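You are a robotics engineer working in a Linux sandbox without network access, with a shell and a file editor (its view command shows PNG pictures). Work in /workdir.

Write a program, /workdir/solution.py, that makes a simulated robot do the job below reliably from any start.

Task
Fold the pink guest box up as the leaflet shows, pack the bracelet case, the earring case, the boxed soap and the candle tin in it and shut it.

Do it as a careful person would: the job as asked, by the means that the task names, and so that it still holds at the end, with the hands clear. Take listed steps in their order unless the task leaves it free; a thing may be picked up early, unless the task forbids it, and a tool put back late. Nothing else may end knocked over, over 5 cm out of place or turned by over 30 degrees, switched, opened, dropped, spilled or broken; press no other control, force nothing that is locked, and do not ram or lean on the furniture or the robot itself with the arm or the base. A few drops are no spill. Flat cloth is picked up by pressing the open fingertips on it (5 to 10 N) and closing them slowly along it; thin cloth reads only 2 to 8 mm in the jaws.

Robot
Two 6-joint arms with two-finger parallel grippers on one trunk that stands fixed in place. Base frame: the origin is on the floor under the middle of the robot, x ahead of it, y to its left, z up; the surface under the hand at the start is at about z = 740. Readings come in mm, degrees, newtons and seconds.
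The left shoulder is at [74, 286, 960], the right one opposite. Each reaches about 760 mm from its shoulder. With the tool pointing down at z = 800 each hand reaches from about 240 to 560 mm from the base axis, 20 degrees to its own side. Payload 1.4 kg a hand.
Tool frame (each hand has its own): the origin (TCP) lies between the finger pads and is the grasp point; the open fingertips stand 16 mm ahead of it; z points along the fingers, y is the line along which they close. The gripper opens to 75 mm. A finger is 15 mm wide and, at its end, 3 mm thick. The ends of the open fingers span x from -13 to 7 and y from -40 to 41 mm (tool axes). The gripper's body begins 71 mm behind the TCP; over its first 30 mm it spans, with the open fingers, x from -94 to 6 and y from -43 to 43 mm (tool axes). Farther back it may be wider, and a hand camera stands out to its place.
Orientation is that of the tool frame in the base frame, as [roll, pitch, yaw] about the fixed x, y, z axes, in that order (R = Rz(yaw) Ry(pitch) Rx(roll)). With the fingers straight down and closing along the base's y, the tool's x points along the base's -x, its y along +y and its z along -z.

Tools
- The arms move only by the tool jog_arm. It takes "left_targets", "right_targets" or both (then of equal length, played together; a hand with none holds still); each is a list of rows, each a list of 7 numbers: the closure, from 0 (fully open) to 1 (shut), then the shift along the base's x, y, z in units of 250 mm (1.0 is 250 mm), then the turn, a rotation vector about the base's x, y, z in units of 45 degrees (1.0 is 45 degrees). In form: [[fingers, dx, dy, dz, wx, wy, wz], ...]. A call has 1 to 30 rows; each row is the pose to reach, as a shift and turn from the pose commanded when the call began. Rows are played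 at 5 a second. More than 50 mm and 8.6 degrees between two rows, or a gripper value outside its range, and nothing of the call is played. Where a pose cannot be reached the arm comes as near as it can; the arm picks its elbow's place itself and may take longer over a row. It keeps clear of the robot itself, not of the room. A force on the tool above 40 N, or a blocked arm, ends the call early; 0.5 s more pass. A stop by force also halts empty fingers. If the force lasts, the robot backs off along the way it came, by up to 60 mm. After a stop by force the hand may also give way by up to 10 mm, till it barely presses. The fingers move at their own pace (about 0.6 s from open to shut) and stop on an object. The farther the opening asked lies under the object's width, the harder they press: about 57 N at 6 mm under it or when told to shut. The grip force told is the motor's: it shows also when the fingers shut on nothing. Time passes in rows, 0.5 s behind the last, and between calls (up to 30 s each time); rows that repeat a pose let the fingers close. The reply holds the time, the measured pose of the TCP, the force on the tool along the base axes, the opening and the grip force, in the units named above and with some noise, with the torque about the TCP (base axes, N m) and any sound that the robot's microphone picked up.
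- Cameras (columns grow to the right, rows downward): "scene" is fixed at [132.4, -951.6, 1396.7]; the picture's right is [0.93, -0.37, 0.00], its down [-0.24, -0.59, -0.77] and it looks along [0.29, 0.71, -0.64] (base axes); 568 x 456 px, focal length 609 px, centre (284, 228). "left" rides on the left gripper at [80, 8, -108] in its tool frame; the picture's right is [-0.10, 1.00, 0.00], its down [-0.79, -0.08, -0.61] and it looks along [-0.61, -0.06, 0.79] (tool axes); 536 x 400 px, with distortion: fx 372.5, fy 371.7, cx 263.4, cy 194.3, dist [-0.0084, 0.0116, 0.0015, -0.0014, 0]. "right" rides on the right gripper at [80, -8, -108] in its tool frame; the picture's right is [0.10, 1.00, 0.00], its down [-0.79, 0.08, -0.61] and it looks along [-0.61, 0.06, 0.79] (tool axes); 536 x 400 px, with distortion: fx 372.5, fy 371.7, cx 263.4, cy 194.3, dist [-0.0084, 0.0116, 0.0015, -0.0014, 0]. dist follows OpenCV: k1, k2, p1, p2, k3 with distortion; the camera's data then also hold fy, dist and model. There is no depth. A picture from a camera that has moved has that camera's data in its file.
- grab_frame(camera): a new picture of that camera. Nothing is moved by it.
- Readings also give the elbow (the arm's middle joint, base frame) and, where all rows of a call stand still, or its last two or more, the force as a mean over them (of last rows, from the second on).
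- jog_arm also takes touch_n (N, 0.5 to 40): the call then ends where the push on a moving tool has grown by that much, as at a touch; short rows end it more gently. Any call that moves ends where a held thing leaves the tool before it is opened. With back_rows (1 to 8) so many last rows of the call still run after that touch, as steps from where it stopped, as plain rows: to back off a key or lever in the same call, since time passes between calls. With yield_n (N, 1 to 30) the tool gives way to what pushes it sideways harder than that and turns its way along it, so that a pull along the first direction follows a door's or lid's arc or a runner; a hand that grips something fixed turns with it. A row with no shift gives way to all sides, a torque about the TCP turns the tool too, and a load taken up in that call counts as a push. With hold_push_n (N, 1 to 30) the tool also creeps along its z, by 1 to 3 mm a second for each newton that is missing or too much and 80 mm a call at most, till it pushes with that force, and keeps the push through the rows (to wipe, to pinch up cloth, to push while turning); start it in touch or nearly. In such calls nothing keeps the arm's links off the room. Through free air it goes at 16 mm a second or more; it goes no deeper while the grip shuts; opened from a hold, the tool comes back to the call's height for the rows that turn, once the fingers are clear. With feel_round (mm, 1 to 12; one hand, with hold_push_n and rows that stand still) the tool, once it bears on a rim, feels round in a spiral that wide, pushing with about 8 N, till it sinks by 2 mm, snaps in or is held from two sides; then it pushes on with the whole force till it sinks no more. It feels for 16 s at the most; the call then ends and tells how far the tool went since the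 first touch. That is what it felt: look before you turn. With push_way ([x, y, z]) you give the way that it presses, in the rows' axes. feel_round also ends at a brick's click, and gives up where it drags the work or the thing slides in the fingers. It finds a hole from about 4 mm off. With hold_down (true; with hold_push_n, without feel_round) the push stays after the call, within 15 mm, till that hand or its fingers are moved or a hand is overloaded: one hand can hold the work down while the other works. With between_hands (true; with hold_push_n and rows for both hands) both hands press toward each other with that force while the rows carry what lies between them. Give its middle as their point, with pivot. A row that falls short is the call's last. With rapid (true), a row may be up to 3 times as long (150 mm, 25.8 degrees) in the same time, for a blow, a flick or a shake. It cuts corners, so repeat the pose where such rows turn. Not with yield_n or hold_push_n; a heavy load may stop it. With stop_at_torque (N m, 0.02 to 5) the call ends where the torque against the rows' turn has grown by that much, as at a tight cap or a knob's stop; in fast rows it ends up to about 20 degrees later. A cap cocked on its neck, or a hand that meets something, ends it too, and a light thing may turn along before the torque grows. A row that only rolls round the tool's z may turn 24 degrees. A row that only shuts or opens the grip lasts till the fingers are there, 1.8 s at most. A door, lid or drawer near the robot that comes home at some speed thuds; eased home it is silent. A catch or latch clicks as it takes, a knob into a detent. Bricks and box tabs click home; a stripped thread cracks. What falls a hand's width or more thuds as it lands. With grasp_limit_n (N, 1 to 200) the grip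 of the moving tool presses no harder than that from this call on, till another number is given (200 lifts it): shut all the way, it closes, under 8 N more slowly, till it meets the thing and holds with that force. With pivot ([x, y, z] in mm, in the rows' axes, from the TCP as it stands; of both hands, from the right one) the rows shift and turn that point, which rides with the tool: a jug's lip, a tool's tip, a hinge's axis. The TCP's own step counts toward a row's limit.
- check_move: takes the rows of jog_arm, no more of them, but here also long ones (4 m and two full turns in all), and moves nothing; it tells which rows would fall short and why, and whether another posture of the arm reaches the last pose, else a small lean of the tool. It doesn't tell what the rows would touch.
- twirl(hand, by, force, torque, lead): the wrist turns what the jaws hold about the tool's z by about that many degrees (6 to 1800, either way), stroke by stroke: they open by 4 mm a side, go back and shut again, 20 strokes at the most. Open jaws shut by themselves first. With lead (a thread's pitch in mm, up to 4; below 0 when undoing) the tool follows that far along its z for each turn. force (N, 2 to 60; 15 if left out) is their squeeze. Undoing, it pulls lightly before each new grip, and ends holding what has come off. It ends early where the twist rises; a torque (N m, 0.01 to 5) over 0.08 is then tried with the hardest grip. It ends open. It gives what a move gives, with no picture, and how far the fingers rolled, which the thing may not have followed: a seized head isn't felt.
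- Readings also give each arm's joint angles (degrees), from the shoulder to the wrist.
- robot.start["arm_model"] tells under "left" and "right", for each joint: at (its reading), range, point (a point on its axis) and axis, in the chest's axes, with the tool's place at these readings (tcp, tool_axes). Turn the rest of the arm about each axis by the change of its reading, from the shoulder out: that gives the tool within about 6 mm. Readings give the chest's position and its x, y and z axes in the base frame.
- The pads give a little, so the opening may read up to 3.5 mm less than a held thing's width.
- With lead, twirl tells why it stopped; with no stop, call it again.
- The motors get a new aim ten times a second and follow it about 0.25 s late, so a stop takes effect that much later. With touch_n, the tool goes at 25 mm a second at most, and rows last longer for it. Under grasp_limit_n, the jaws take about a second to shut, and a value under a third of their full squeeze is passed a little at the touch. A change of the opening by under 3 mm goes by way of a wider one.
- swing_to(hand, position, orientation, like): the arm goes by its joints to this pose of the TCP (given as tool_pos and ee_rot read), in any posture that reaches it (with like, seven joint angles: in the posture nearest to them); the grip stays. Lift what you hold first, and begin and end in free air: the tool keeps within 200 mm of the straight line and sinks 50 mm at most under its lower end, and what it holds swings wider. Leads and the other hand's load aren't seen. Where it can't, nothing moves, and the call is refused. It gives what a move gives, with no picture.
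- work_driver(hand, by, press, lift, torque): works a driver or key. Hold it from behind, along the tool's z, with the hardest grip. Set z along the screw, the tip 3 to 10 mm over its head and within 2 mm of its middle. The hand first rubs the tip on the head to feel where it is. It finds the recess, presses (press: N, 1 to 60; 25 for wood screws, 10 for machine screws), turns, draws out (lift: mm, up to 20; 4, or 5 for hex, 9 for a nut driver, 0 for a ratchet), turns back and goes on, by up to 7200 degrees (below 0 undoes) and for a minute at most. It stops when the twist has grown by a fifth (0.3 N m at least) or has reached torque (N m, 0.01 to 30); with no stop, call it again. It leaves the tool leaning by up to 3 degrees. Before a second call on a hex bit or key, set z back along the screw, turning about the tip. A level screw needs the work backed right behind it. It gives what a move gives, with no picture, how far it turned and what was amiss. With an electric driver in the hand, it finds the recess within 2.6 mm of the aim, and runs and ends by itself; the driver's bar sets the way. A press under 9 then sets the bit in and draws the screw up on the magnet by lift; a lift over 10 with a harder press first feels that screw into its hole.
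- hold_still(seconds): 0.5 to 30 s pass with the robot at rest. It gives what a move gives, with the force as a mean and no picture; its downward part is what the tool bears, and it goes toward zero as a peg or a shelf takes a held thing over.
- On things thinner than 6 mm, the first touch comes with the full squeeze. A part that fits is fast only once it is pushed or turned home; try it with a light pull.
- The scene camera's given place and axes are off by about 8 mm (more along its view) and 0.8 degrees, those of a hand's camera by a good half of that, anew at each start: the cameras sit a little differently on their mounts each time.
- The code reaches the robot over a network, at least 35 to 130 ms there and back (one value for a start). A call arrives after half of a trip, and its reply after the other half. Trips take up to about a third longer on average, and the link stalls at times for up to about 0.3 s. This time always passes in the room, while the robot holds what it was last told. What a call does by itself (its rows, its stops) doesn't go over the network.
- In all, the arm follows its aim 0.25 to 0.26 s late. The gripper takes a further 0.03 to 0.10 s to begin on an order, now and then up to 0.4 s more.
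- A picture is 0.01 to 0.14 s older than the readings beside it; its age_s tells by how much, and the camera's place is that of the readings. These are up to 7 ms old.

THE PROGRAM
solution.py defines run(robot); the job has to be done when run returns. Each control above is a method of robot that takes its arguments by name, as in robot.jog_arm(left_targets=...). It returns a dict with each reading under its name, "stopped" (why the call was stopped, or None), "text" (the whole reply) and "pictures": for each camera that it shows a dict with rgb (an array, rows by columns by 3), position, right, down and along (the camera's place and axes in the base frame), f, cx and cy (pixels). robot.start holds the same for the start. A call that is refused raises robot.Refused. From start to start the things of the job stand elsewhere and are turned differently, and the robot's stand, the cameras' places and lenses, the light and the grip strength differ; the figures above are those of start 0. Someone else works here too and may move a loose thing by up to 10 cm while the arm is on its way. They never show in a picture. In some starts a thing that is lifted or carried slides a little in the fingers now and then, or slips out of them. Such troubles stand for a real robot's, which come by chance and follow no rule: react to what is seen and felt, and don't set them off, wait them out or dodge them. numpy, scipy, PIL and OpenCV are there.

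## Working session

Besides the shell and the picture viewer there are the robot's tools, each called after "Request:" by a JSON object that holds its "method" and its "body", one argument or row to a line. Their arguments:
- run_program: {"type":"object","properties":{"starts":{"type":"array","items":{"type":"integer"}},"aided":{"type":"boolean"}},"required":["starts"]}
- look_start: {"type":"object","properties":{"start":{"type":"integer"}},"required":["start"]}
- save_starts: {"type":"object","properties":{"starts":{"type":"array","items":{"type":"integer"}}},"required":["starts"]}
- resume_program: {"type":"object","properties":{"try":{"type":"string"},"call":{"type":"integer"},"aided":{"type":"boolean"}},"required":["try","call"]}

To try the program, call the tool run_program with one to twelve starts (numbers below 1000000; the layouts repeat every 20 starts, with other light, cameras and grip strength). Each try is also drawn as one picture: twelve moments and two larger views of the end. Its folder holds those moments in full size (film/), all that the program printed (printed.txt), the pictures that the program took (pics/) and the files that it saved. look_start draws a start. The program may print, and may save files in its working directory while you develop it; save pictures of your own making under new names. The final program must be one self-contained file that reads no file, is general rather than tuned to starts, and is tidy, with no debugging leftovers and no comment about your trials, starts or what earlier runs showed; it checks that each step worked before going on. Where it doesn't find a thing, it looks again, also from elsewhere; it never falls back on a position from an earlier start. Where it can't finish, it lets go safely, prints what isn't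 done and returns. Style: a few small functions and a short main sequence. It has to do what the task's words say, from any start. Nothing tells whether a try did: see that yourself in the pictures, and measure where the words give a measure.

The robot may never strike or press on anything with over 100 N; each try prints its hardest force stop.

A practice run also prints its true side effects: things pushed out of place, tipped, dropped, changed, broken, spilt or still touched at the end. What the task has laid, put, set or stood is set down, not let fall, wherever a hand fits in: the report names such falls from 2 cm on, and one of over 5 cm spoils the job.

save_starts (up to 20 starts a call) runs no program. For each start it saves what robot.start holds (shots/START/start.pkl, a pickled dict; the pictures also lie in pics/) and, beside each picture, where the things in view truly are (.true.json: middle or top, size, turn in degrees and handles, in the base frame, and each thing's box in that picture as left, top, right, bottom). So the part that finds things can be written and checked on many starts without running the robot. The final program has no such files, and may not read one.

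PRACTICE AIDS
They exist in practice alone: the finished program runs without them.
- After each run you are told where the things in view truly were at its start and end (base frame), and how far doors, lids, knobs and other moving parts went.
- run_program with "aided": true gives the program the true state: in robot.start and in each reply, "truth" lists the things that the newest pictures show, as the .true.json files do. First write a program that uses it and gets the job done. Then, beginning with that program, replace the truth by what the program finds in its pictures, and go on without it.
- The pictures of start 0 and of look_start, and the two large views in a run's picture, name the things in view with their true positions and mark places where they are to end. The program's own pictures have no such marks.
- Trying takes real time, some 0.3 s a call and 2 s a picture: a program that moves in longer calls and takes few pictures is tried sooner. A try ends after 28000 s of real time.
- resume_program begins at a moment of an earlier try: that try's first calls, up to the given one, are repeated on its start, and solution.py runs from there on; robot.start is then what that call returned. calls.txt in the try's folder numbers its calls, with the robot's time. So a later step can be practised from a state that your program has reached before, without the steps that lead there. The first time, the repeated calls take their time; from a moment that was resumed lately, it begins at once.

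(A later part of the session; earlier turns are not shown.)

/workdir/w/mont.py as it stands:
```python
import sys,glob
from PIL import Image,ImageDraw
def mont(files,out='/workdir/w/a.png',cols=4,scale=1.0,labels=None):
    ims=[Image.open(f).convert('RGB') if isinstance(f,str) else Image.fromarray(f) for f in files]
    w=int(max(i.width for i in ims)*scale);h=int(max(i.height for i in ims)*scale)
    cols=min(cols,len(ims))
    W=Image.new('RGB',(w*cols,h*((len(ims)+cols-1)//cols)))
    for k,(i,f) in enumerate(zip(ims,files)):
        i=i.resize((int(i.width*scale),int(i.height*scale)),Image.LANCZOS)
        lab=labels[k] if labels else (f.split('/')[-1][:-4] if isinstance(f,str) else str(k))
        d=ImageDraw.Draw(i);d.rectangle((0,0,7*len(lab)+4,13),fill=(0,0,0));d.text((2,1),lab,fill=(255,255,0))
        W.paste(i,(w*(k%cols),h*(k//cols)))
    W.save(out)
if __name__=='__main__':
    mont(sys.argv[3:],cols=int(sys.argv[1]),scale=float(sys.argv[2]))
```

```bash
cd /workdir; cat p/c_see2.py p/d_pack.py
```

```text
# ---------------------------------------------------------------- seeing the items

def item_edges(item):
    """Points on an item's edges in its own axes: place, direction, the normals of both faces there, and weight."""
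    half, rows = item.size / 2, []
    if item.round:
        for out in (vec(cos(a), sin(a), 0) for a in range(0, 360, 20)):
            rows += [(out * share * half + up * half, np.cross(Z, out), side, up, weight / 18) for share, up, side, weight
                     in ((.8, Z, Z, .6), (1, Z, out, .4), (1, -Z, out, .3))]
    else:
        for (along, one, two), s, t in product(((X, Y, Z), (Y, X, Z), (Z, X, Y)), (1, -1), (1, -1)):
            shares = (-.4, .4) if along is Z else (-.8, -.4, 0, .4, .8)
            rows += [(along * half * k + (s * one + t * two) * (half - .5), along, s * one, t * two,
                      .05 if two is Z and t > 0 else .025) for k in shares]
    return [np.array(column) for column in zip(*rows)]


def item_fits(view, item, ats, Rs, tolerance):
    """For many poses of an item: how much of its edges the picture shows, and how much of them is in sight."""
    flat, along, one, two, weight = item_edges(item)
    points, eyes = ats[:, None] + flat @ Rs.transpose(0, 2, 1), np.einsum('nij,ni->nj', Rs, view.p - ats)
    facing = np.maximum(*(eyes @ normal.T - (flat * normal).sum(1) for normal in (one, two))) > 0
    pixels, ahead = view.project(points), view.project(points + along @ Rs.transpose(0, 2, 1))
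    way = np.round(np.arctan2(*(ahead - pixels).T[::-1]).T * 12 / np.pi).astype(int) % 12
    row, column, seen = view.cells(pixels)
    weight = weight * facing * seen
    return (weight * view.lines[tolerance][way, row, column]).sum(1) / 255, weight.sum(1)


def tint_fits(view, item, ats, Rs):
    """For many poses of an item: how far the colour of its top is off, from 0 to 1, and 0 where it is not in sight."""
    points = ats[:, None] + (item.outline(30) * (.9 if item.round else .7) + Z * item.size[2] / 2) @ Rs.transpose(0, 2, 1)
    row, column, seen = view.cells(view.project(points))
    off = np.linalg.norm(view.tone[row, column, 1:] - view.card - item.tint, axis=2)
    return (np.clip(off / (.2 if item.round else .08) - .5, 0, 1) * seen).mean(1)


def refine_item(item, views, at, R, spread):
    """The pose near a guess at which an item best fits some pictures; also how well it fits and how much is in sight."""
    dice, mean, scatter = np.random.default_rng(0), np.zeros(6), spread
    for tolerance in (13, 13, 7, 7, 7, 3, 3, 3, 3):
        tries = mean + dice.normal(size=(300, 6)) * scatter
        Rs = Rotation.from_rotvec(np.radians(tries[:, 3:])).as_matrix() @ R
        shown, sight = np.sum([item_fits(view, item, at + tries[:, :3], Rs, tolerance) for view in views], 0)
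        best = np.argsort(.3 * sight - shown + .006 * ((tries / spread) ** 2).sum(1))[:24]
        mean, scatter = tries[best].mean(0), tries[best].std(0) + .04 * spread
    return at + mean[:3], turn(mean[3:]) @ R, (shown / (sight + .05))[best].mean(), sight[best].mean()


def fit_item(item, view, spread=(8, 8, 3, 3, 3, 6)):
    """Corrects an item's pose by a close picture; False if it is not there."""
    at, R, share, sight = refine_item(item, [view], item.at, item.R, vec(*spread))
    spotted(item, at, R, 'fit', share, sight)
    if share < .47 or sight < .35:
        return False
    item.at, item.R = at, R
    return True


def merits(item, views, ats, Rs, tolerance):
    """For many poses of an item: how well its edges and its colour agree with some pictures."""
    shown, sight, off = np.sum([(*item_fits(view, item, ats, Rs, tolerance), tint_fits(view, item, ats, Rs)) for view in views], 0)
    return (shown - .5 * off) / (sight + .4)


def spot_item(item, views, low, high, level):
    """Searches some pictures for an item that lies at about a level between two corners; gives (merit, item, pose)."""
    grid = np.array([(x, y, level + item.size[2] / 2) for x, y in product(*(np.arange(a, b, 8) for a, b in zip(low, high)))])
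    upright = np.tile(np.eye(3), (len(grid), 1, 1))
    grid = grid[np.any([(tint_fits(view, item, grid, upright) < .7) & (item_fits(view, item, grid, upright, 13)[1] > .4)
                        for view in views], 0)]
    if not len(grid):
        return []
    Rs = np.array([turn(Z * yaw) for yaw in range(0, item.period, 12)])
    scores, finds = np.array([merits(item, views, grid, np.tile(R, (len(grid), 1, 1)), 13) for R in Rs]), []
    while len(finds) < 5 and scores.max() > .25:
        way, place = np.unravel_index(scores.argmax(), scores.shape)
        at, R, _, _ = refine_item(item, views, grid[place], Rs[way], vec(5, 5, 4, 7, 7, 6))
        finds.append((merits(item, views, at[None], R[None], 3)[0], item, at, R))
        scores[:, np.linalg.norm(grid - grid[place], axis=1) < 15] = 0
    return finds


def confirm(robot, finds):
    """Looks closely, from two sides, at the likeliest places of the items that are still missing."""
    for merit, item, at, R in sorted(finds, key=lambda find: -find[0]):
        if item.at is None and merit > (.3 if distance(robot.things(False), at[None]) > 16 else .55):
            arm, TAG[0] = robot.nearer(at), 'close ' + item.name
            try:
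                views = [look(robot, arm, at, yaw * arm.sign, 240) for yaw in (30, -35)]
            except NoRoom:
                continue
            at, R, _, _ = refine_item(item, views, at, R, vec(6, 6, 5, 7, 7, 6))
            spotted(item, at, R, 'confirm', merit, merits(item, views, at[None], R[None], 3)[0])
            if merits(item, views, at[None], R[None], 3)[0] > .4:
                item.at, item.R = at, R


def find_items(robot):
    """Looks over the ends of the board for the items that are missing, again from other sides if need be."""
    for yaws in ((0, 0, 0, 55), (50, -40, 50, -40)):
        missing, finds = [item for item in robot.items if item.at is None], []
        for arm, y in ((robot.left, 330), (robot.right, -450)) * bool(missing):
            TAG[0] = 'survey'
            trunk = robot.box.at[0] - robot.in_base(arm)[0] + TRUNK[-1, 0]
            xs = np.linspace(max(-110, trunk + 60), 130, 3)
            views = [look(robot, arm, vec(x, y, 0), yaw * arm.sign, 340) for x, yaw in zip((*xs, xs[1] - 20), yaws)]
            finds += [find for item in missing for find in spot_item(item, views, (trunk, y - 230), (300, y + 270), -6)]
        confirm(robot, finds)
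    for item in robot.items:
        if item.at is None:
            raise Failed(f'the {item.name} was not found')


def find_again(robot, item, near):
    """Looks for an item round the place where it was lost, and then everywhere."""
    arm, item.at, TAG[0] = robot.nearer(near), None, 'again ' + item.name
    views = [look(robot, arm, vec(near[0] + x, near[1], 0), yaw * arm.sign, 340) for x, yaw in ((-50, 0), (50, 0), (0, 55))]
    for level in (-4, 14):
        if item.at is None:
            confirm(robot, spot_item(item, views, near[:2] - 150, near[:2] + 150, level))
    find_items(robot)
# ---------------------------------------------------------------- moving the items

def grip_aim(item, at, yaw, spin, lean, clearance):
    """The jaws across an item that lies so, the hand leaning about their closing line."""
    across = item.size[0 if spin % 180 == 90 else 1]
    return Aim(at - 4.5 * Z, down(yaw + spin, lean, yaw + spin), min(OPEN, across + clearance))


def carry_plans(robot, item, goals, leans, skews):
    """Ways to pick an item up and set it down at one of the goals, given as (middle, yaw)."""
    spins = range(0, 360, 30 if item.round else 180 if item.size[0] > OPEN else 90)
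    arms, things, plans = {robot.nearer(item.at + Y * d): 0 for d in (0, -120, 120)}, robot.things(but=item), []
    for skew, lean, spin, arm in product(skews, leans, spins, arms):
        pick = grip_aim(item, item.at, heading(item.R) + skew, spin, lean, 24 + abs(skew))
        if len(plans) < 300 and arm.survey([pick, raised(pick, pick.p[2] + 30)], things)[0] > -8:
            puts = [grip_aim(item, at, yaw, again, lean, 8 + abs(skew)) for (at, yaw), again in product(goals, spins)
                    if item.period < 180 or (again - spin) % 180 == 0]
            plans += [(arm, [pick, raised(put, 80), put]) for put in puts]
    return plans


def grips(robot, arm, item):
    return robot.width(arm) > item.size[1] - 8


def pick_up(robot, arm, item, pick):
    """Looks again from just above the item and grasps it; False if it was not there."""
    robot.fly(arm, robot.highest(arm, pick._replace(p=pick.p + 20 * Z - 14 * pick.R[:, 2], width=OPEN), pick.p[2] + 64))
    at, yaw, TAG[0] = item.at, heading(item.R), 'pick ' + item.name
    if not fit_item(item, take(robot, arm)) or norm(item.at - at) > 25:
        return False
    pick = pick._replace(p=pick.p + item.at - at, R=turn(Z * (heading(item.R) - yaw) * (not item.round)) @ pick.R)
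    robot.move(arm, pick._replace(p=pick.p + 26 * Z))
    pick = pick._replace(p=pick.p + robot.home_in(arm))
    robot.move(arm, pick._replace(rows=4), pick._replace(rows=1))
    tell(robot, 'at', arm)
    if robot.now(arm).p[2] < item.at[2] + 4:
        robot.shut(arm, 30)
        tell(robot, 'shut', arm)
        if grips(robot, arm, item):
            hand = robot.now(arm)
            item.seat, item.at, robot.holder = (hand.R.T @ (item.at - hand.p), hand.R.T @ item.R), None, arm
            return True
    robot.move(arm, pick._replace(rows=3), pick._replace(p=pick.p + 30 * Z))
    return False


def follow(item, hand):
    item.at, item.R = hand.p + hand.R @ item.seat[0], hand.R @ item.seat[1]


def put_down(robot, arm, item, put):
    """Carries the item, sees how it sits in the jaws and sets it down; False if it is then not seen there."""
    held = put._replace(width=0.)
    robot.fly(arm, robot.highest(arm, held, max(held.p[2] + 25, robot.clearance(held.p, held.p) - 10)))
    if not grips(robot, arm, item):
        raise HeldUp(f'the {item.name} slipped out')
    hand, TAG[0] = robot.now(arm), 'held ' + item.name
    follow(item, hand)
    fit_item(item, take(robot, arm), (8, 8, 7, 6, 6, 6))
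    item.seat, item.at = (hand.R.T @ (item.at - hand.p), hand.R.T @ item.R), None
    note('   seat', item.seat[0])
    held = held._replace(p=put.p + 4.5 * Z - held.R @ item.seat[0])
    robot.move(arm, held._replace(p=held.p + 30 * Z))
    held = held._replace(p=held.p + robot.home_in(arm))
    robot.move(arm, held._replace(p=held.p + 8 * Z), held._replace(force=-4 * Z, rows=4))
    tell(robot, 'down', arm)
    follow(item, robot.now(arm))
    item.R, robot.holder, put = turn(Z * heading(item.R)), None, held._replace(width=put.width)
    robot.move(arm, put._replace(rows=3), put._replace(rows=1), raised(put, 70))
    robot.move(arm, raised(put, 70)._replace(width=OPEN, rows=2))
    TAG[0] = 'put ' + item.name
    return fit_item(item, take(robot, arm))


def shift_item(robot, item, goals, leans, skews=(0,), least=-8):
    """Tries to pick an item up and set it down at one of the goals; ends knowing where it then is."""
    plans = carry_plans(robot, item, goals, leans, skews)
    arm, (pick, _, put), _ = robot.choose(plans, robot.things(but=item), least=least, enough=9)
    try:
        if pick_up(robot, arm, item, pick) and put_down(robot, arm, item, put):
            return
    except HeldUp:
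        item.at = robot.now(arm).p
        robot.wait(1)
        robot.holder = robot.holder if grips(robot, arm, item) else None
        robot.free()
        if robot.holder:
            put_down(robot, arm, item, pick)
    find_again(robot, item, item.at)


def free_places(robot, item, zone):
    """Level places for an item, clear of a zone and of the other items, the best first."""
    others, places, handy = robot.things(False, item), [], robot.box.at[0] - robot.in_base(robot.nearer(item.at))[0] + 390
    for x, y, yaw in product(range(-120, 121, 20), range(240, 500, 20), (0, 90)[:1 + (item.size[0] > item.size[1])]):
        at = vec(x, y if robot.nearer(item.at) is robot.left else -60 - y, 0)
        outline = item.outline(16) @ turn(Z * yaw).T + at
        on_board = (abs(outline[:, :2] - (0, -22)) < (150, 435)).all(1)
        if on_board.all() or abs(outline[:, 1] + 22).min() > 448:
            room = min(distance(outline, zone) - 10, 2 * (distance(outline, others) - 25), 70)
            if room > 0:
                level = -CARD if on_board.all() else -12
                cost = .1 * abs(y) + .6 * max(abs(x - handy) - 50, 0) - room - 2 * level
                places.append((cost, at + Z * (level + item.size[2] / 2), yaw))
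    return [place[1:] for place in sorted(places, key=lambda place: place[0])[:12]]


def set_aside(robot, item, zone):
    shift_item(robot, item, free_places(robot, item, zone), (0, 15, -15, 30, -30, 38, 44), (0, 15, -15, 28, -28))


def clear(robot, zone):
    """Moves the items out of a zone, given as points."""
    for item, _ in product(robot.items, range(4)):
        if distance(item.rim(), zone) < 9 and not is_packed(robot.box, item):
            note('in the way', item.name)
            set_aside(robot, item, np.vstack([zone, robot.box.rims()]))


def is_packed(box, item):
    """Whether an item lies low in the box and leaves room for the lid's wings and flap."""
    x, y, z = ((item.rim() - box.at) @ turn(Z * box.yaw)).T
    return abs(x).max() < 78 and -90 < y.min() and y.max() < 78 and z.max() < 51


def pack(robot, item):
    """Puts an item in its place in the box, by way of a handier place if it has to be gripped anew."""
    box, least = robot.box, 3
    goal = box.place(*item.place, item.size[2] / 2)
    for tries in range(9):
        if is_packed(box, item) and norm(item.at - goal) < 8 + 4 * tries:
            return
        try:
            shift_item(robot, item, [(goal, box.yaw)], (0, 12, 24, -12, -24), least=least)
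        except NoRoom:
            if is_packed(box, item):
                return
            least -= 3
            if norm(item.at - goal) > 150:
                set_aside(robot, item, box.rims())
    raise Failed(f'the {item.name} is not in its place')
```

```bash
cd /workdir; cat w/feas.py; echo ----; cat w/t40.py; echo ----; cat w/t41.py; echo ----; cat w/t44.py; echo ----; grep -h "out of reach" runs/05*/log.txt | head -8 | cut -c1-420
```

```text
import sys,os; os.makedirs('/tmp/runs',exist_ok=True); os.chdir('/tmp/runs'); sys.path.insert(0,'/workdir/w')
from dev import *
import dev
class Lk:
    start=pickle.load(open('/workdir/shots/17/start.pkl','rb'))
def bot(x,y,leaf=500,**bend):
    """box at base (x,y); leaflet as if the blank began at base x=leaf"""
    r=Robot(Lk)
    for a in (r.left,r.right):
        a.base=np.eye(3),vec(leaf,y,752); a.aim=Aim(vec(np.clip(x-60,290,380)-leaf,-250*a.sign,130),down()); a.q=a.solve(a.aim)[1]
    r.box.at=vec(x-leaf,0,0); r.box.bend.update({k.replace('_',' '):v for k,v in bend.items()}); return r
last=[0]
def nt(*a): last[0]=a[-1]
dev.note=lambda *a:0; dev.roomy=lambda arm,room,e:nt(room)
def room(r,plans,things=None,holds=None,**k):
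    try: r.choose(plans,things,holds,**k)
    except Failed: pass
    return max(last[0],-99)
UP={k:90 for k in PANELS if 'side' in k or k[-3:]=='ear' or k in('front','ridge','inner')}
SIDES={'far side':90,'near side':90}
def table(title,fs,xs=range(280,501,20),ys=(45,0,-50,-100,-150,-195),**bend):
    print(title,list(xs))
    for y in ys: print(f'{y:5d}',' | '.join(' '.join(f'{f(bot(x,y,**bend)):3.0f}' for x in xs) for f in fs),flush=True)
def flick(name,al,arm,top=33): return lambda r:room(r,[(getattr(r,arm),flick_aims(r.box,name,-a*getattr(r,arm).sign,f,top)) for a,f in product(al,(90,-90))],r.things(PANELS))
def sweep(name,al,arm,sp,top): return lambda r:room(r,[(getattr(r,arm),sweep_aims(r.box,name,-a*getattr(r,arm).sign,f,top)) for a,f in product(al,(90,-90))],r.things(PANELS),holds_at(r.box,sp))
def ear(name,arm,sp,top): return lambda r:room(r,[(getattr(r,arm),ear_aims(r.box,name,f,fi,top)) for fi,f in product(range(0,70,8),(90,-90))],None,holds_at(r.box,sp))
if __name__=='__main__':
  if sys.argv[1]=='0':
    for name in ('far side','near side'):
        table(name+' flick R|L',[flick(name,(66,75,50),a) for a in('right','left')])
        table(name+' sweep R|L',[sweep(name,(66,75,50),a,[(0,82),(30,82),(0,110)],155) for a in('right','left')],**{name:20})
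  if sys.argv[1]=='1':
    xs=range(340,461,20)
    table('back ears far|near',[ear(n+' back ear','right',[(0,82),(0,110)],158) for n in('far','near')],xs,**SIDES)
    table('front ears far|near',[ear(n+' front ear','left',[(-15,55),(-15,120)],140) for n in('far','near')],xs,**SIDES)
    table('inner flick|roll',[flick('inner',(-8,8),'left',42),lambda r:room(r,[(r.left,roll_aims(r.box,x,f)) for x,f in product((-15,10),(0,180))],r.things(PANELS),holds_at(r.box,[(-15,55),(-15,40),(-15,70)]))],xs,**SIDES,inner=10)
    sp=[(0,-50),(0,-25),(0,0)]
    for name in ('far wing','near wing','flap'):
        table(name+' flick|sweep',[flick(name,(0,20,-20),'right'),sweep(name,(0,20,-20),'right',sp,160 if 'w' in name else 115)],xs,**UP,**{name:12})
    table('raise',[lambda r:room(r,[(r.right,raise_aims(r.box,f,l)) for l,f in product((15,8),(1,-1))],None,holds_at(r.box,[(0,20),(0,50)]))],xs,**UP,flap=70,far_wing=90,near_wing=90)
----
from feas import *
def holds2(box, spots, swept, width=50.):
    def holds(arm):
        aims = [Aim(box.place(x, -y * arm.sign, 0), down(box.yaw+yaw * arm.sign, tilt, box.yaw+yaw * arm.sign), width, -24 * Z)
                for (x, y), tilt, yaw in product(spots, (12, 22, 32, 40), (90, 60, 120))]
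        return [aim for aim in aims if hand_gap(aim, swept) > 6]
    return holds
def sw(name,al,arm,sp,two,top=155):
    def f(r):
        swept = np.vstack([r.box.rims(family(name), **{name: bend}) for bend in (90, (90 + top) / 2, top)])
        return room(r,[(getattr(r,arm),sweep_aims(r.box,name,-a*getattr(r,arm).sign,f,top)) for a,f in product(al,(90,-90))],r.things(False),(holds2 if two else holds_at)(r.box,sp,swept))
    return f
xs=range(320,421,20); ys=(40,0,-40,-80,-120,-180)
name,other=(('far side','near side'),('near side','far side'))[int(sys.argv[1])]
s=-1 if name[0]=='f' else 1
for al in ((66,75),(40,),(10,)):
    table(f'{name} along {al}: R one | R two | L two',[sw(name,al,'right',[(0,82)],0),sw(name,al,'right',[(s*8,82)],1),sw(name,al,'left',[(s*8,82)],1)],xs,ys,**{name:20,other:90})
----
from feas import *
for run,at in (('053_start123',(-9,0)),('053_start124',(-4,0))):
    class L: start=Lk.start; Refused=Exception
    r=restore(L,run,'find_items'); r.box.at=vec(*at,0); r.box.bend['far side']=19
    for a in (r.left,r.right): a.aim=r.rest(a); a.q=a.solve(a.aim)[1]
    name='far side'; top=155; box=r.box
    keys=list(product((r.right,r.left),(66,75,50,20,-10),(90,-90)))
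    plans=[(arm,sweep_aims(box,name,-along*arm.sign,face*arm.sign,top)) for arm,along,face in keys]
    swept = np.vstack([box.rims(family(name), **{name: bend}) for bend in (90, (90 + top) / 2, top)])
    arm,aims,hold=r.choose(plans,r.things(False),holds_at(box,[(0, 82), (20, 82), (0, 110), (20, 125), (55, 95)],swept))
    k=[i for i,p in enumerate(plans) if p[1] is aims][0]
    print(run,arm.name,keys[k][1:],'room',last[0],'hold',hold.p,heading(hold.R@down()),np.degrees(np.arccos(-hold.R[2,2])),len(aims))
    o=r.other(arm); ob=o.survey([hold])[1]
    for i,a in list(enumerate(aims))[20:]:
        room,b=arm.survey([a]); g=np.linalg.norm(b[0,:,:,None]-ob[0,:,None],axis=-1)-RADII[:,None]-RADII; j=np.unravel_index(g.argmin(),g.shape)
        print(i,a.p,round(room),round(arm_gap(b,ob)),j[0],BALLS[j[1]],BALLS[j[2]]) if i%2==0 else 0
    print(arm.solve(aims[-8])[1],o.solve(hold)[1])
----
from feas import *
def tab(name,alongs,arms,tops,xs,ys,bend,thr):
    print(name,thr,list(xs))
    for y in ys:
        s=f'{y:5d} '
        for x in xs:
            r=bot(x,y,**bend); keys=list(product(tops,arms,alongs,(90,-90)))
            plans=[(getattr(r,a),flick_aims(r.box,name,-al*getattr(r,a).sign,f*getattr(r,a).sign,t,18)) for t,a,al,f in keys]
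            el=[min(a.solve(x)[1][2] for x in p[2:7]) for a,p in plans]
            order=sorted(range(len(plans)),key=lambda i:el[i]<thr)
            try:
                _,aims,_=r.choose([plans[i] for i in order],r.things(False)); k=[i for i,p in enumerate(plans) if p[1] is aims][0]
                s+=f'| {keys[k][1][0]} t{keys[k][0]} a{keys[k][2]:3d} e{el[k]:3.0f} r{last[0]:3.0f}'
            except Failed: s+='|  ---                 '
        print(s,flush=True)
Robot.fly=lambda *a:0
if sys.argv[1]=='0':
  for thr in (0,55):
    tab('inner',(-8,8),('left','right'),(42,37,33),(340,360,380,400,420),(45,0,-45,-90,-130),SIDES,thr)
  tab('near side',(66,75,50,20,-10),('right','left'),(33,),(380,420,460,500),(45,0,-45,-90,-130,-190),{},55)
else:
  for thr in (0,55):
    tab('far side',(66,75,50,20,-10),('right','left'),(33,),(285,340,380,400,420),(45,0,-45,-90,-130,-180),{},thr)
  for n in('far wing','near wing','flap'): tab(n,(0,20,-20),('right','left'),(33,),(340,380,400,420),(45,0,-36),UP,55)
----
   ! 43 ["right hand out of reach, approached as far as the arm can: row 5 (row 5: the arm would meet the robot's body; short by 22.0 mm and 5.0 degrees)"]
   ! 91 ["right hand out of reach, approached as far as the arm can: row 6 (row 6: the arm would meet the robot's body; short by 22.0 mm and 5.0 degrees)"]
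   ! 139 ["right hand out of reach, approached as far as the arm can: row 6 (row 6: the arm would meet the robot's body; short by 21.0 mm and 5.0 degrees)"]
   ! 187 ["right hand out of reach, approached as far as the arm can: row 5 (row 5: the arm would meet the robot's body; short by 21.0 mm and 5.0 degrees)"]
   ! 117 ["right hand out of reach, approached as far as the arm can: row 29 (row 29: the arm would meet the robot's body; short by 5.0 mm and 1.0 degrees)"]
   ! 118 ["right hand out of reach, approached as far as the arm can: row 5 (row 5: the arm would meet the robot's body; short by 6.0 mm and 0.0 degrees)"]
   ! 119 ["right hand out of reach, approached as far as the arm can: row 5 (row 5: the arm would meet the robot's body; short by 12.0 mm and 0.0 degrees)"]
   ! 120 ["right hand out of reach, approached as far as the arm can: row 5 (row 5: the arm would meet the robot's body; short by 9.0 mm and 0.0 degrees)"]
```

```bash
cd /workdir; ls runs | tail -30; cat runs/053_start124/log.txt | cut -c1-170 | sed -n 1,140p
```

```text
045_start17
045_start19
045_start2
045_start8
046_start100
046_start102
046_start105
046_start108
046_start110
046_start111
046_start115
046_start119
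047_start108
048_start108
049_start108
050_start108
051_start108
052_start108
053_start121
053_start123
053_start124
053_start126
053_start127
053_start132
053_start133
053_start137
054_start132
055_start123
056_start127
057_start132
blank 1.5587567161820481 [ 284. -136.    0.] -4.0
TRUE base [ 282. -139.  752.] -0.3
left 12 [13.02  8.03 -1.46  0.45 -0.94 -3.41  0.   -0.08 -0.09  1.75 -0.99 -0.31  5.34 -3.3  -2.37  0.1   0.39  0.07  0.    0.03  0.05  0.45  0.67  0.  ] [0.5 0.5 0.9 0.9
   camera [-2.8  3.7  8.7 -1.4 -0.2 -0.2] 112 59 0.29
right 10 [ 9.66 10.98 -0.06 -0.29 -0.77 -3.07 -0.04  0.93  0.07  1.59  3.46  0.69  3.07 -2.31  0.25 -0.3  -0.12  0.05  0.   -0.02 -0.01  0.58  0.64  0.  ] [0.5 0.3 0.4 0.
KEPT get_ready 59 69.0 cpu 16
    confirm boxed so [ 83. 248.   8.] 0.69 0.61 err [0.3 2.1 0.2] 0 tilt 4/0
    confirm candle t [  69. -437.   12.] 0.69 0.65 err [-1.8 -1.3  1.9] -0 tilt 2/0
    confirm bracelet [ 31. 437.   5.] 0.68 0.67 err [ 0.2  1.7 -0.6] -0 tilt 6/7
    confirm earring  [ -6. 291.   9.] 0.57 0.62 err [ 1.5  1.3 -1. ] 1 tilt 3/0
KEPT find_items 91 143.1 cpu 59
94 edge [ 1. -1.] 0   | r [109. -67.  -5.] off [ 2. -1. -4.] w 63 g 12 f [ 5.  2. 13.]
96 held [ 0. -1.] 0  Sf=4 | r [ 83. -68.  -0.] off [-24.  -2.   1.] w 15 g 0 f [2. 2. 6.]
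101 see [-0. -1.] 0.0 q0.75 err [-0.  -0.7] -0.3 Sf=3/4
104 edge [ 2. -1.] 0   | r [108. -64.  -5.] off [ 2.  3. -3.] w 64 g 9 f [-3. -1. 15.]
106 held [-7. -0.] 0  Sf=16 | r [ 88. -65.   3.] off [-19.   2.   4.] w 25 g 0 f [4. 3. 6.]
111 see [-7. -1.] 0.3 q0.78 err [-0.3 -0.5] -0.0 Sf=16/16
   ! 116 ["left hand out of reach, approached as far as the arm can: row 29 (row 29: the arm would meet the robot's body; short by 6.0 mm and 1.0 degrees)"]
RETRY HeldUp('the left arm fell short') ['attempt', 'fold_sides', 'fold_up', 'sweep', 'move', 'play']
116 retry [-8. -0.] 0  Sf=147 Eff=-26 Ebf=-26 
126 see [-29.  27.] 0.3 q0.15 err [-20.   27.5] -1.1 Sn=-28/0 Efn=5/-0 Ebn=0/0
128 see [-28.   2.] 4.1 q0.42 err [-18.9   2. ] 2.8 Sn=3/0 Efn=-33/-0 Ebn=0/0
130 see [-27.   2.] 4.3 q0.41 err [-18.1   2.5] 3.0 Sn=-8/0 Efn=-5/-0 Ebn=-5/0
134 see [-8.  1.] 0.9 q0.79 err [0.9 0.6] -0.4 Sf=20/83 Eff=18/-19 Ebf=15/-19
   ! 138 ["left hand out of reach, approached as far as the arm can: row 29 (row 29: the arm would meet the robot's body; short by 7.0 mm and 1.0 degrees)"]
RETRY HeldUp('the left arm fell short') ['attempt', 'fold_sides', 'fold_up', 'sweep', 'move', 'play']
138 retry [-10.  -0.] 1  Sf=155 Eff=-56 Ebf=-56 
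148 see [-11.   0.] 1.4 q0.69 err [-1.1 -0.6] 0.1 Sn=-12/0 Efn=2/-0 Ebn=5/0
152 see [-7.  2.] 1.5 q0.70 err [3.3 0.6] 0.1 Sf=7/90 Eff=33/-35 Ebf=7/-35
   closing 59 3.2
   closing 48 3.3
   closing 31 0.8
   closing 17 1.6
159 edge [-6.  1.] 1  Sf=91 Eff=-35 Ebf=-18 | r [ 80. -65.  -4.] off [-21.  -4.  -3.] w 8 g 30 f [-1. -1. 18.]
161 held [-12.  -1.] 0  Sf=116 Ebf=-1 | r [ 70. -69.  -4.] off [-31.  -7.  -2.] w 3 g 13 f [ 4. -1.  7.]
166 see [-10.  -1.] 0.7 q0.54 err [ 0.4 -1.3] 0.3 Sf=91/90
168 see [-9. -0.] 0.4 q0.60 err [ 1.  -0.4] 0.1 Sf=91/90
room left -10.84
RETRY NoRoom('the hands have no room') ['attempt', 'fold_sides', 'fold_up', 'sweep', 'choose']
168 retry [-10.  -0.] 0  Sf=90 Ebf=-15 
178 see [-10.  -1.] 0.4 q0.63 err [-0.4 -0.6] 0.0 Sn=-19/0 Efn=-42/0 Ebn=5/0
182 see [-8.  0.] 0.6 q0.93 err [1.9 0.2] 0.2 Sf=92/90 Eff=-35/-35 Ebf=-15/-15
bring [ 267.8 -133.5] [110.2 124.3   0. ] -1
in the way earring case
    fit earring  [ -7. 291.   8.] 0.77 1.23 err [ 0.6  1.4 -1.5] 0 tilt 1/0
   home [0. 0. 0.] [-0.4 -0.1 -0.9]
186 at [-10.  -0.] 0   | l [ -7. 291.   6.] off [ 1. -1.  2.] w 70 g 0 f [-0. -1.  0.]
187 shut [-10.  -0.] 0   | l [ -7. 292.   5.] off [0. 0. 1.] w 44 g 30 f [-0. -2.  1.]
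    fit earring  [122. 479.  59.] 0.68 0.69 err [ 2.   1.3 -1.9] -0 tilt 0/1
   seat [-2.   0.4 -1.8]
   home [0. 0. 0.] [-0.8 -0.4 -2.2]
191 down [-10.  -0.] 0   | l [117. 479.  -3.] off [-1. -0. -2.] w 44 g 30 f [ 1. -0.  3.]
    fit earring  [117. 479.   1.] 0.77 1.23 err [ 1.3  1.5 -0.4] -0 tilt 1/0
in the way boxed soap
    fit boxed so [ 82. 248.   8.] 0.76 1.23 err [-0.5  2.  -0.2] 0 tilt 3/0
   home [-1.3 -1.5  0. ] [-1.1  0.5 -0.9]
201 at [-10.  -0.] 0   | l [ 83. 247.   6.] off [2. 1. 3.] w 66 g 0 f [ 1. -0.  1.]
202 shut [-10.  -0.] 0   | l [ 82. 247.   4.] off [1. 1. 1.] w 41 g 31 f [-1.  0.  2.]
    fit boxed so [-79. 380.  62.] 0.48 0.35 err [-1.7  2.2  0.8] -1 tilt 5/1
   seat [ 0.6 -0.1 -3.8]
   home [-1.4  1.   0. ] [ 0.7  0.2 -0.4]
207 down [-10.  -0.] 0   | l [-76. 380.   3.] off [ 5. -1. -1.] w 41 g 31 f [-2.  1.  6.]
    fit boxed so [-77. 381.   9.] 0.74 0.80 err [-1.1  2.8  0.7] 1 tilt 5/0
217 see [ 95. 119.] -3.1 q0.67 err [1.  0.1] -0.5 Sf=88/86
bring [373.  -16.7] [6.9 5.8 0. ] 3
224 see [ 98. 121.] -2.9 q0.54 err [1.2 1.2] -0.2 Sf=89/88
226 see [ 92. 120.] -2.4 q0.52 err [-5.   0.6] 0.3 Sf=83/88
bring [370.1 -15.2] [9.8 4.3 0. ] 2
233 see [62. 81.] 4.3 q0.16 err [-34.6 -39.7] 6.9 Sf=31/88
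235 see [ 75. 103.] 5.8 q0.15 err [-21.4 -18. ] 8.5 Sf=-7/88
237 see [ 99. 122.] -2.5 q0.57 err [2.5 1.3] 0.2 Sf=90/88
241 edge [ 95. 121.] -3   | l [ -6. 201.  -1.] off [-5. -0.  0.] w 70 g 12 f [-2.  1. 18.]
243 held [ 95. 121.] -3  Sn=5 Sf=88 | l [ 18. 197.   6.] off [20. -4.  7.] w 19 g 0 f [ 7. -2. 15.]
248 see [ 96. 122.] -2.6 q0.76 err [0.6 1.5] 0.1 Sn=3/5
251 edge [ 94. 122.] -3   | l [-10. 201.  -2.] off [-3. -0. -0.] w 64 g 8 f [-4.  2. 18.]
253 held [ 97. 121.] -3  Sn=19 | l [  9. 199.   5.] off [16. -3.  7.] w 17 g 0 f [ 1. -1. 14.]
258 see [ 99. 120.] -2.9 q0.74 err [ 1.8 -0.3] -0.2 Sn=19/19
263 top [ 98. 121.] -3  Sn=146 Efn=-24 Ebn=-24 | r [83. 55. 18.] off [-2.  0.  0.] w 75 g 0 f [-10.  -0.  15.]
270 see [100. 124.] -2.5 q0.72 err [1.5 4.5] 0.2 Sn=88/88 Efn=-31/-32 Ebn=-31/-32
KEPT fold_sides 270 548.3 cpu 159
274 see [102. 123.] -2.3 q0.84 err [3.2 3.4] 0.3 Sf=91/88 Sn=88/88 Ebf=-14/-15 Ebn=-34/-32
   ear 35 102
278 at [ 98. 120.] -3  Efn=-32 | r [199.  -7.  38.] off [1. 3. 4.] w 45 g 0 f [4. 0. 1.]
   closing 28 0.0
   closing 8 0.0
281 pinch [ 98. 120.] -3  Sn=88 | r [192. -11.  33.] off [-1. -1. -1.] w 2 g 21 f [ 1.  2. -0.]
282 top [ 98. 120.] -3  Sf=90 Ebf=157 | r [168.  69.  34.] off [-3. -2. -0.] w 2 g 22 f [ 1. -1. -0.]
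   ear 31 -78
286 at [ 98. 120.] -3  Ebn=-32 | r [-15.   4.  35.] off [ 2. -0.  1.] w 45 g 0 f [ 1. -1.  3.]
   closing 22 0.4
   closing 3 2.2
289 pinch [ 98. 120.] -3  Ebn=15 | r [18. -3. 34.] off [-2. -0. -0.] w 2 g 22 f [-0.  0.  0.]
290 top [ 98. 120.] -3  Sn=90 Ebn=158 | r [28. 75. 33.] off [-1. -2. -1.] w 2 g 22 f [ 1.  2. -0.]
KEPT fold_back_ears 295 611.6 cpu 166
bring [379.3 -12.5] [-37.3  -0.6   0. ] 2
302 see [ 69. 119.] 0.1 q0.77 err [2.6 0.7] -0.3 Sf=92/90 Sn=89/88
306 edge [ 66. 119.] 0  Sn=88 | l [ 61. 292.  -1.] off [1. 4. 0.] w 63 g 12 f [-3.  1. 18.]
308 held [ 66. 118.] 0  Sf=70 T=2 | l [ 78. 265.   4.] off [ 18. -23.   5.] w 7 g 0 f [-2.  4. 14.]
313 see [ 64. 119.] 0.0 q0.80 err [-0.8  0.9] -0.3 I=4/3
316 edge [ 65. 119.] 0   | l [ 56. 293.  -1.] off [0. 5. 0.] w 65 g 9 f [ 2. -0. 17.]
318 held [ 65. 115.] 0  T=24 I=23 | l [ 56. 280.  19.] off [-1. -8. 20.] w 52 g 9 f [ 0.  1. 17.]
324 see [ 64. 115.] -0.1 q0.71 err [-1.2  0.2] -0.5 I=16/15
328 see [ 66. 115.] 0.0 q0.87 err [0.4 0.3] -0.3 Sf=74/72 Sn=89/88 Eff=-34/-35 Efn=-31/-32
   ear 37 -124
332 at [ 65. 114.] 0  Sf=72 Ebn=90 Ebf=90 T=8 I=8 | l [179. 234.  38.] off [-1. -3.  4.] w 44 g 0 f [ 0. -0.  1.]
333 pinch [ 65. 114.] 0  Sf=86 | l [177. 235.  38.] off [ 0. -3.  4.] w 3 g 22 f [ 2. -3.  2.]
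334 top [ 65. 114.] 0  Sf=91 Eff=152 | l [133. 170.  38.] off [0. 4. 4.] w 2 g 19 f [-1.  1.  1.]
   ear 27 57
338 at [ 65. 114.] 0   | l [-45. 238.  36.] off [ 2. -0.  2.] w 45 g 0 f [ 0. -0.  3.]
   closing 25 0.7
   closing 10 0.5
341 pinch [ 65. 114.] 0  Efn=32 | l [  0. 238.  34.] off [-1.  0. -0.] w 2 g 22 f [-1.  1.  0.]
342 top [ 65. 114.] 0  Efn=150 Eff=87 | l [  1. 167.  34.] off [ 2.  1. -0.] w 2 g 23 f [ 2. -2.  1.]
KEPT fold_front_ears 347 731.3 cpu 183
351 see [ 62. 115.] -0.6 q0.57 err [-3.4  0.3] -1.0 I=15/15
356 rolled [ 65. 114.] 0  Efn=90 Eff=90 F=90 T=98 I=44 | l [ 73. 193.  28.] off [-0. -3. 13.] w 29 g 3 f [-4.  2.  7.]
359 shut [ 65. 114.] -1  T=70 I=110 | l [ 72. 203.  11.] off [-1.  0. -9.] w 9 g 53 f [ 3. -2. -4.]
   ! 360 ['heard: click, click']
360 down [ 65. 114.] -1  T=82 I=98 | l [ 72. 204.  -0.] off [-0.  1. -2.] w 9 g 10 f [ 2. -1. 19.]
370 see [ 65. 114.] -0.3 q0.73 err [-0.  -0.7] 0.4 F=88/90
KEPT fold_front 370 788.0 cpu 188
bring [343.  -21.2] [35.   0.6  0. ] 0
377 see [100. 115.] -2.0 q0.72 err [3.5 1.1] -0.4 Sf=92/90 Sn=91/90
room right 5.79
380 edge [ 96. 114.] -2  T=89 | r [  -7. -107.   -4.] off [-4.  0. -3.] w 64 g 12 f [ 0.  4. 18.]
382 held [ 95. 114.] -2  Wn=3 | r [  18. -104.    1.] off [21.  3.  2.] w 14 g 0 f [ 1. -0. 12.]
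   ! 386 ["right hand out of reach, approached as far as the arm can: row 6 (row 6: the arm would meet the robot's body; short by 14.0 mm and 8.0 degrees)"]
389 see [ 96. 115.] -1.8 q0.86 err [0.3 1.8] -0.1 Wn=1/3
room right 2.73
   ! 390 ["right hand out of reach, approached as far as the arm can: row 2 (row 2: the arm would meet the robot's body; short by 4.0 mm and 7.0 degrees)"]
394 edge [ 95. 114.] -2   | r [ -12. -107.   -4.] off [-5. -0. -3.] w 60 g 9 f [-5.  1. 16.]
396 held [ 95. 115.] -2  Wn=19 | r [  10. -104.    2.] off [16.  3.  4.] w 20 g 0 f [-1.  0. 15.]
401 see [ 96. 116.] -1.6 q0.88 err [0.7 1.3] 0.0 Wn=20/19
406 top [ 96. 114.] -1  I=90 Wn=157 Wf=3 | r [  79. -131.   11.] off [ 1. -2. -1.] w 75 g 1 f [-2.  0.  4.]
413 see [ 95. 113.] -0.8 q0.90 err [-1.1 -0.3] -0.2 Wn=92/92
bring [372.9 -22.1] [-36.9  -0.6   0. ] 1
420 see [ 58. 111.] 0.8 q0.78 err [-0.2  1.4] 0.4 Sf=92/90 Sn=90/90
423 edge [ 58. 109.] 0  Wn=92 | r [ 155. -111.   -6.] off [-1.  2. -4.] w 65 g 11 f [ 2.  0. 15.]
425 held [ 58. 109.] 0  Wf=8 | r [ 126. -115.   -2.] off [-30.  -2.  -0.] w 9 g 0 f [-1.  0.  8.]
430 see [ 59. 111.] 0.5 q0.51 err [1.1 1.7] 0.1 Wf=7/8
```

```bash
cd /workdir; cat w/t43.py; cat w/show.py | head -40; cat runs/053_start124/log.txt | cut -c1-170 | sed -n 141,240p
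```

```text
import sys,os; os.makedirs('/tmp/x',exist_ok=True); os.chdir('/tmp/x'); sys.path.insert(0,'/workdir/w')
from dev import *
out=[]
for run in sys.argv[2:]:
    groups=[]
    for e in load(run):
        if e['tag'].startswith('see 0') and (not groups or groups[-1][-1]['tag']!=e['tag']): groups.append([])
        if e['tag'].startswith('see'): groups[-1].append(e)
    for g in groups:
        names=[n for n in g[0]['tag'][6:].split(',') if n]; box=Box(); box.at,box.yaw,box.bend=g[0]['box']
        if len(g)<2 or 'pink guest box' not in g[-1]['truth']: continue
        views=[view_of(e) for e in g]
        at,yaw,tilt,b=box_truth(g[-1]['truth'],g[-1]['true_base'])
        if b.get('ridge',0)<60: b['inner']=b.get('inner',0)+b.get('ridge',0)
        fitted,share=fit_box(box,views,names)
        sh=[]
        for n in names:
            v=np.concatenate([edge_votes(view,fitted,[n]) for view in views]); sh.append(((v>0).sum(),(v!=0).sum()))
        err=[fitted.bend[n]-b.get(n,np.nan) for n in names]
        out.append((run,g[0]['call'],len(g),share,(fitted.at-at)[:2],fitted.yaw-yaw,names,err,sh,[b.get(n,np.nan) for n in names]))
pickle.dump(out,open(sys.argv[1],'wb'))
"""show.py RUN[,RUN] TAGREGEX [cols scale max]"""
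import sys,re; sys.path.insert(0,'/workdir/w')
from dev import *
from mont import mont
ims=[];labs=[]
for run in sys.argv[1].split(','):
    for k,e in enumerate(load(run)):
        if re.search(sys.argv[2],e['tag']): ims.append(cv2.imdecode(e['png'],1)); labs.append(f"{run[4:]} {k} {e['arm'][0]} {e['tag']}")
a=sys.argv[3:]+[5,.7,25][len(sys.argv)-3:]
mont(ims[:int(a[2])],cols=int(a[0]),scale=float(a[1]),labels=labs)
432 see [ 60. 111.] 0.5 q0.65 err [1.7 1.9] 0.2 Wf=8/8
435 edge [ 58. 109.] 0   | r [ 156. -113.   -5.] off [-1.  0. -4.] w 62 g 9 f [ 4.  1. 16.]
437 held [ 57. 110.] 0  Wf=20 | r [ 135. -113.    2.] off [-22.  -0.   3.] w 24 g 0 f [ 1. -0. 14.]
442 see [ 59. 110.] 0.0 q0.52 err [1.7 0.1] -0.3 Wf=15/20
444 see [ 59. 112.] -0.0 q0.61 err [2.  1.3] -0.3 Wf=22/20
448 top [ 57. 109.] 0  Wf=160 | r [  69. -135.    9.] off [-2. -2. -3.] w 75 g 1 f [ 2. -0.  3.]
455 see [ 59. 111.] -0.4 q0.81 err [1.8 1.9] -0.8 Wf=95/93
bring [336.8 -23.6] [43.2  0.7  0. ] 0
462 see [ 99. 112.] 0.5 q0.76 err [-0.3  1.1] 0.1 Sf=92/90 Sn=90/90
   closing 64 7.6
466 edge [ 99. 110.] 0  Wf=93 | r [ 102. -222.   -4.] off [ 0. -3. -2.] w 63 g 12 f [ 0. -1. 15.]
468 held [ 99. 110.] 0  P=7 | r [ 102. -199.    1.] off [ 0. 20.  2.] w 9 g 0 f [4. 3. 9.]
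473 see [ 99. 111.] 0.1 q0.89 err [-0.3  1.4] -0.2 P=8/7
476 edge [ 99. 108.] 0   | r [ 100. -224.   -4.] off [ 0. -4. -2.] w 63 g 11 f [ 4. -1. 15.]
478 held [100. 116.] 0  P=22 | r [ 100. -203.    2.] off [ 0. 16.  4.] w 17 g 0 f [-3. -2. 13.]
483 see [100. 117.] 0.1 q0.90 err [0.8 1.2] -0.3 P=26/22
488 top [ 99. 117.] 0  P=120 | r [ 100. -147.   30.] off [ 0.  3. -2.] w 75 g 0 f [ 1. -4.  1.]
495 see [ 98. 117.] 0.5 q0.86 err [-1.4  0.8] 0.1 P=70/69
KEPT fold_wings_and_flap 495 1073.6 cpu 232
room right 7.11
500 up [ 98. 116.] -1 3 L=6 Wn=89 P=69 | r [ 15.  33. 158.] off [-1. -7.  4.] w 2 g 13 f [-2. -5. -1.]
502 rest [ 99. 116.] -1  L=-1 | r [ 17. -71. 122.] off [-0.  2. -0.] w 30 g 0 f [ 2.  1. -1.]
507 see [ 97. 118.] -0.3 q0.87 err [-1.8  2.7] 0.4 B=23/24 L=1/-1
KEPT raise_lid 507 1108.3 cpu 236
    fit bracelet [ 30. 438.   7.] 0.71 0.92 err [-0.1  1.6  0.8] -0 tilt 9/7
   home [-0.1  2.1  0. ] [ 0.5 -0.6 -0.7]
512 at [ 99. 116.] -1  B=24 | l [ 30. 438.   3.] off [ 0. -2.  1.] w 69 g 1 f [ 3. -0. -2.]
513 shut [ 99. 116.] -1   | l [ 30. 439.   3.] off [-0. -1.  0.] w 39 g 29 f [ 1. -0.  0.]
    fit bracelet [100. 120.  79.] 0.65 0.94 err [ 2.1  1.5 -1.4] 0 tilt 9/6
   seat [-2.5 -0.2 -0.2]
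   home [-0.9 -3.4  0. ] [-0.8  1.4 -0.6]
520 down [ 99. 116.] -1   | l [ 95. 119.  13.] off [1. 2. 2.] w 39 g 30 f [0. 1. 4.]
    fit bracelet [ 96. 119.  12.] 0.71 1.17 err [0.2 1.8 1.5] 0 tilt 2/0
    fit earring  [118. 480.   0.] 0.75 1.23 err [ 2.1  2.3 -0.8] 0 tilt 1/0
   home [0. 0. 0.] [-0.4  0.9 -1. ]
527 at [ 99. 116.] -1   | l [120. 479.  -2.] off [ 1. -1.  3.] w 70 g 0 f [-1.  0.  0.]
528 shut [ 99. 116.] -1   | l [120. 479.  -2.] off [ 1. -1.  2.] w 44 g 29 f [-0.  1.  2.]
    fit earring  [62. 76. 81.] 0.57 0.64 err [ 1.4  2.2 -2.4] 0 tilt 11/0
   seat [ 2.7 -0.  -2.8]
   home [-2.2 -1.6  0. ] [-0.3 -0.7 -1.8]
533 down [ 99. 116.] -1   | l [57. 71.  9.] off [-2.  7. -2.] w 44 g 30 f [ 1. -1.  5.]
    fit earring  [56. 72. 13.] 0.66 1.23 err [ 0.6 -1.3 -0.4] -1 tilt 1/0
room left 2.32
    fit boxed so [-78. 381.   9.] 0.77 0.91 err [-1.6  2.5  1.3] 0 tilt 5/0
   home [-2.2  0.2  0. ] [ 0.9 -0.2 -0.9]
541 at [ 97. 116.] 0   | l [-78. 381.   5.] off [2. 0. 1.] w 66 g 0 f [0. 1. 1.]
542 shut [ 97. 116.] 0   | l [-80. 381.   5.] off [ 0. -0.  0.] w 42 g 26 f [-1. -0. -0.]
    fit boxed so [ 66. 322.  79.] 0.66 0.81 err [-0.7  1.5 -0.9] 0 tilt 2/1
   seat [-3.5  0.1 -2.2]
   home [-2.7 -2.6  0. ] [0.  0.  0.2]
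547 down [ 97. 116.] 0   | l [ 58. 318.   6.] off [ 5.  1. -1.] w 42 g 26 f [ 5. -1.  2.]
    fit boxed so [ 61. 318.   8.] 0.64 1.23 err [-0.9  2.  -0.3] 0 tilt 2/0
    fit boxed so [ 62. 318.   8.] 0.76 1.22 err [-0.3  1.7  0.2] 0 tilt 2/0
   home [0.6 3.4 0. ] [ 1.1 -0.5 -0.5]
556 at [ 97. 116.] 0   | l [ 62. 318.   6.] off [ 0. -3.  2.] w 75 g 0 f [-1.  0.  0.]
557 shut [ 97. 116.] 0   | l [ 62. 319.   4.] off [-1. -2.  1.] w 65 g 31 f [-0. -0.  1.]
    fit boxed so [100. 172.  83.] 0.63 0.76 err [0.6 2.4 0.3] -1 tilt 10/1
   seat [ 2.2  0.5 -3.9]
   home [-1.7 -2.9  0. ] [ 0.9 -0.7 -0.4]
563 down [ 97. 116.] 0   | l [ 94. 166.   8.] off [-2.  4.  0.] w 65 g 31 f [-4.  4.  4.]
    fit boxed so [ 95. 162.  14.] 0.62 1.22 err [ 1.7 -4.6  3.1] -1 tilt 3/0
    fit candle t [  71. -435.   10.] 0.82 1.12 err [ 1.5  0.3 -0.3] 0 tilt 1/0
   home [0. 0. 0.] [-0.6  0.7 -3.3]
571 at [ 97. 116.] 0   | r [  72. -436.    8.] off [ 0. -0.  3.] w 75 g 0 f [-1. -0.  1.]
572 shut [ 97. 116.] 0   | r [  72. -436.    7.] off [ 0. -0.  2.] w 52 g 27 f [ 1. -1.  0.]
    fit candle t [129.  67.  82.] 0.74 0.83 err [ 1.8  4.1 -3.2] -0 tilt 1/0
   seat [-0.1 -0.5 -2.4]
   home [0. 0. 0.] [-0.6 -0.  -2.1]
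576 down [ 97. 116.] 0   | r [126.  64.   7.] off [-3. -2. -4.] w 52 g 26 f [2. 1. 3.]
    fit candle t [127.  65.   9.] 0.77 1.12 err [ 2.   3.9 -4. ] -0 tilt 1/0
KEPT pack_all 579 1229.3 cpu 245
583 see [ 97. 116.] 0.1 q0.73 err [-0.6 -0. ] -0.3 B=24/24 L=-0/-2
588 up [ 97. 116.] -1  B=79 L=7 | r [ 99.   7. 110.] off [2. 1. 5.] w 0 g 39 f [ 3. -3.  1.]
589 over [ 97. 116.] -1  B=90 L=60 | r [95. 89. 88.] off [-2. -6. -5.] w 0 g 39 f [-7. -4.  1.]
590 guide [ 97. 116.] -1  P=92 | l [ 98. 193.  63.] off [ 1.  0. -2.] w 0 g 41 f [-3.  4. -2.]
591 tuck [ 97. 116.] -1  L=86 P=101 | r [96. 99. 56.] off [ -1. -14. -15.] w 0 g 39 f [-1. -3. 10.]
593 lid [ 97. 116.] -1  L=92 P=89 | r [ 95. 100.  46.] off [ -1. -14.  -9.] w 0 g 39 f [ 2. -5. 15.]
594 shut [ 97. 116.] -1   | l [ 95. 192.  47.] off [-2.  8. -9.] w 0 g 41 f [ 2. -1. 11.]
602 see [ 98. 117.] -0.1 q0.89 err [0.4 0.8] 0.5 B=86/88 L=94/94
KEPT shut_lid 603 1288.1 cpu 253
DONE
```

```bash
cd /workdir; for d in runs/053_*; do echo $d; grep " see " $d/log.txt | awk '{for(i=1;i<=NF;i++) if($i ~ /^q[0-9]/) printf "%s ", substr($i,3)}'; echo; done; ls runs/053_start133 runs/053_start133/film
```

```text
runs/053_start121

runs/053_start123
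.74 .85 
runs/053_start124
.75 .78 .15 .42 .41 .79 .69 .70 .54 .60 .63 .93 .67 .54 .52 .16 .15 .57 .76 .74 .72 .84 .77 .80 .71 .87 .57 .73 .72 .86 .88 .90 .78 .51 .65 .52 .61 .81 .76 .89 .90 .86 .87 .73 .89 
runs/053_start126
.76 .67 .84 .76 .77 .63 .86 .90 .53 .61 .57 .51 .56 .75 .78 .59 .92 .93 .86 .84 .89 .94 .89 .91 .83 .87 .76 .83 
runs/053_start127
.70 .74 .84 .88 .81 .86 .82 .90 .63 .77 .74 .82 .70 .78 .80 .89 .92 .86 .80 .81 .95 .91 .81 .93 .82 .82 .59 
runs/053_start132
.50 .54 .52 .54 .74 .74 .64 .73 .60 .19 .38 .32 .20 .38 .25 .17 .38 .30 
runs/053_start133
.63 .55 .54 .79 .83 .73 .78 .84 .87 .64 .64 .62 .73 .64 .76 .78 .87 .89 .83 .85 .73 .64 .67 .90 .82 .81 .68 .89 .61 .67 .61 
runs/053_start137
.74 .74 .89 .88 .88 .82 .88 .87 .80 .76 .78 .85 .58 .80 .86 .82 .76 .90 .87 .91 .92 .93 .69 .87 .76 .72 .77 
runs/053_start133:
calls.txt
film
film.png
log.txt
pics
printed.txt
solution.py
state_failed.pkl
state_find_items.pkl
state_fold_back_ears.pkl
state_fold_front.pkl
state_fold_front_ears.pkl
state_fold_sides.pkl
state_fold_wings_and_flap.pkl
state_get_ready.pkl
state_raise_lid.pkl
views.pkl

runs/053_start133/film:
00_0s.png
01_37s.png
02_132s.png
03_191s.png
04_317s.png
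05_448s.png
06_688s.png
07_945s.png
08_1169s.png
09_1367s.png
10_1684s.png
11_1894s.png
```

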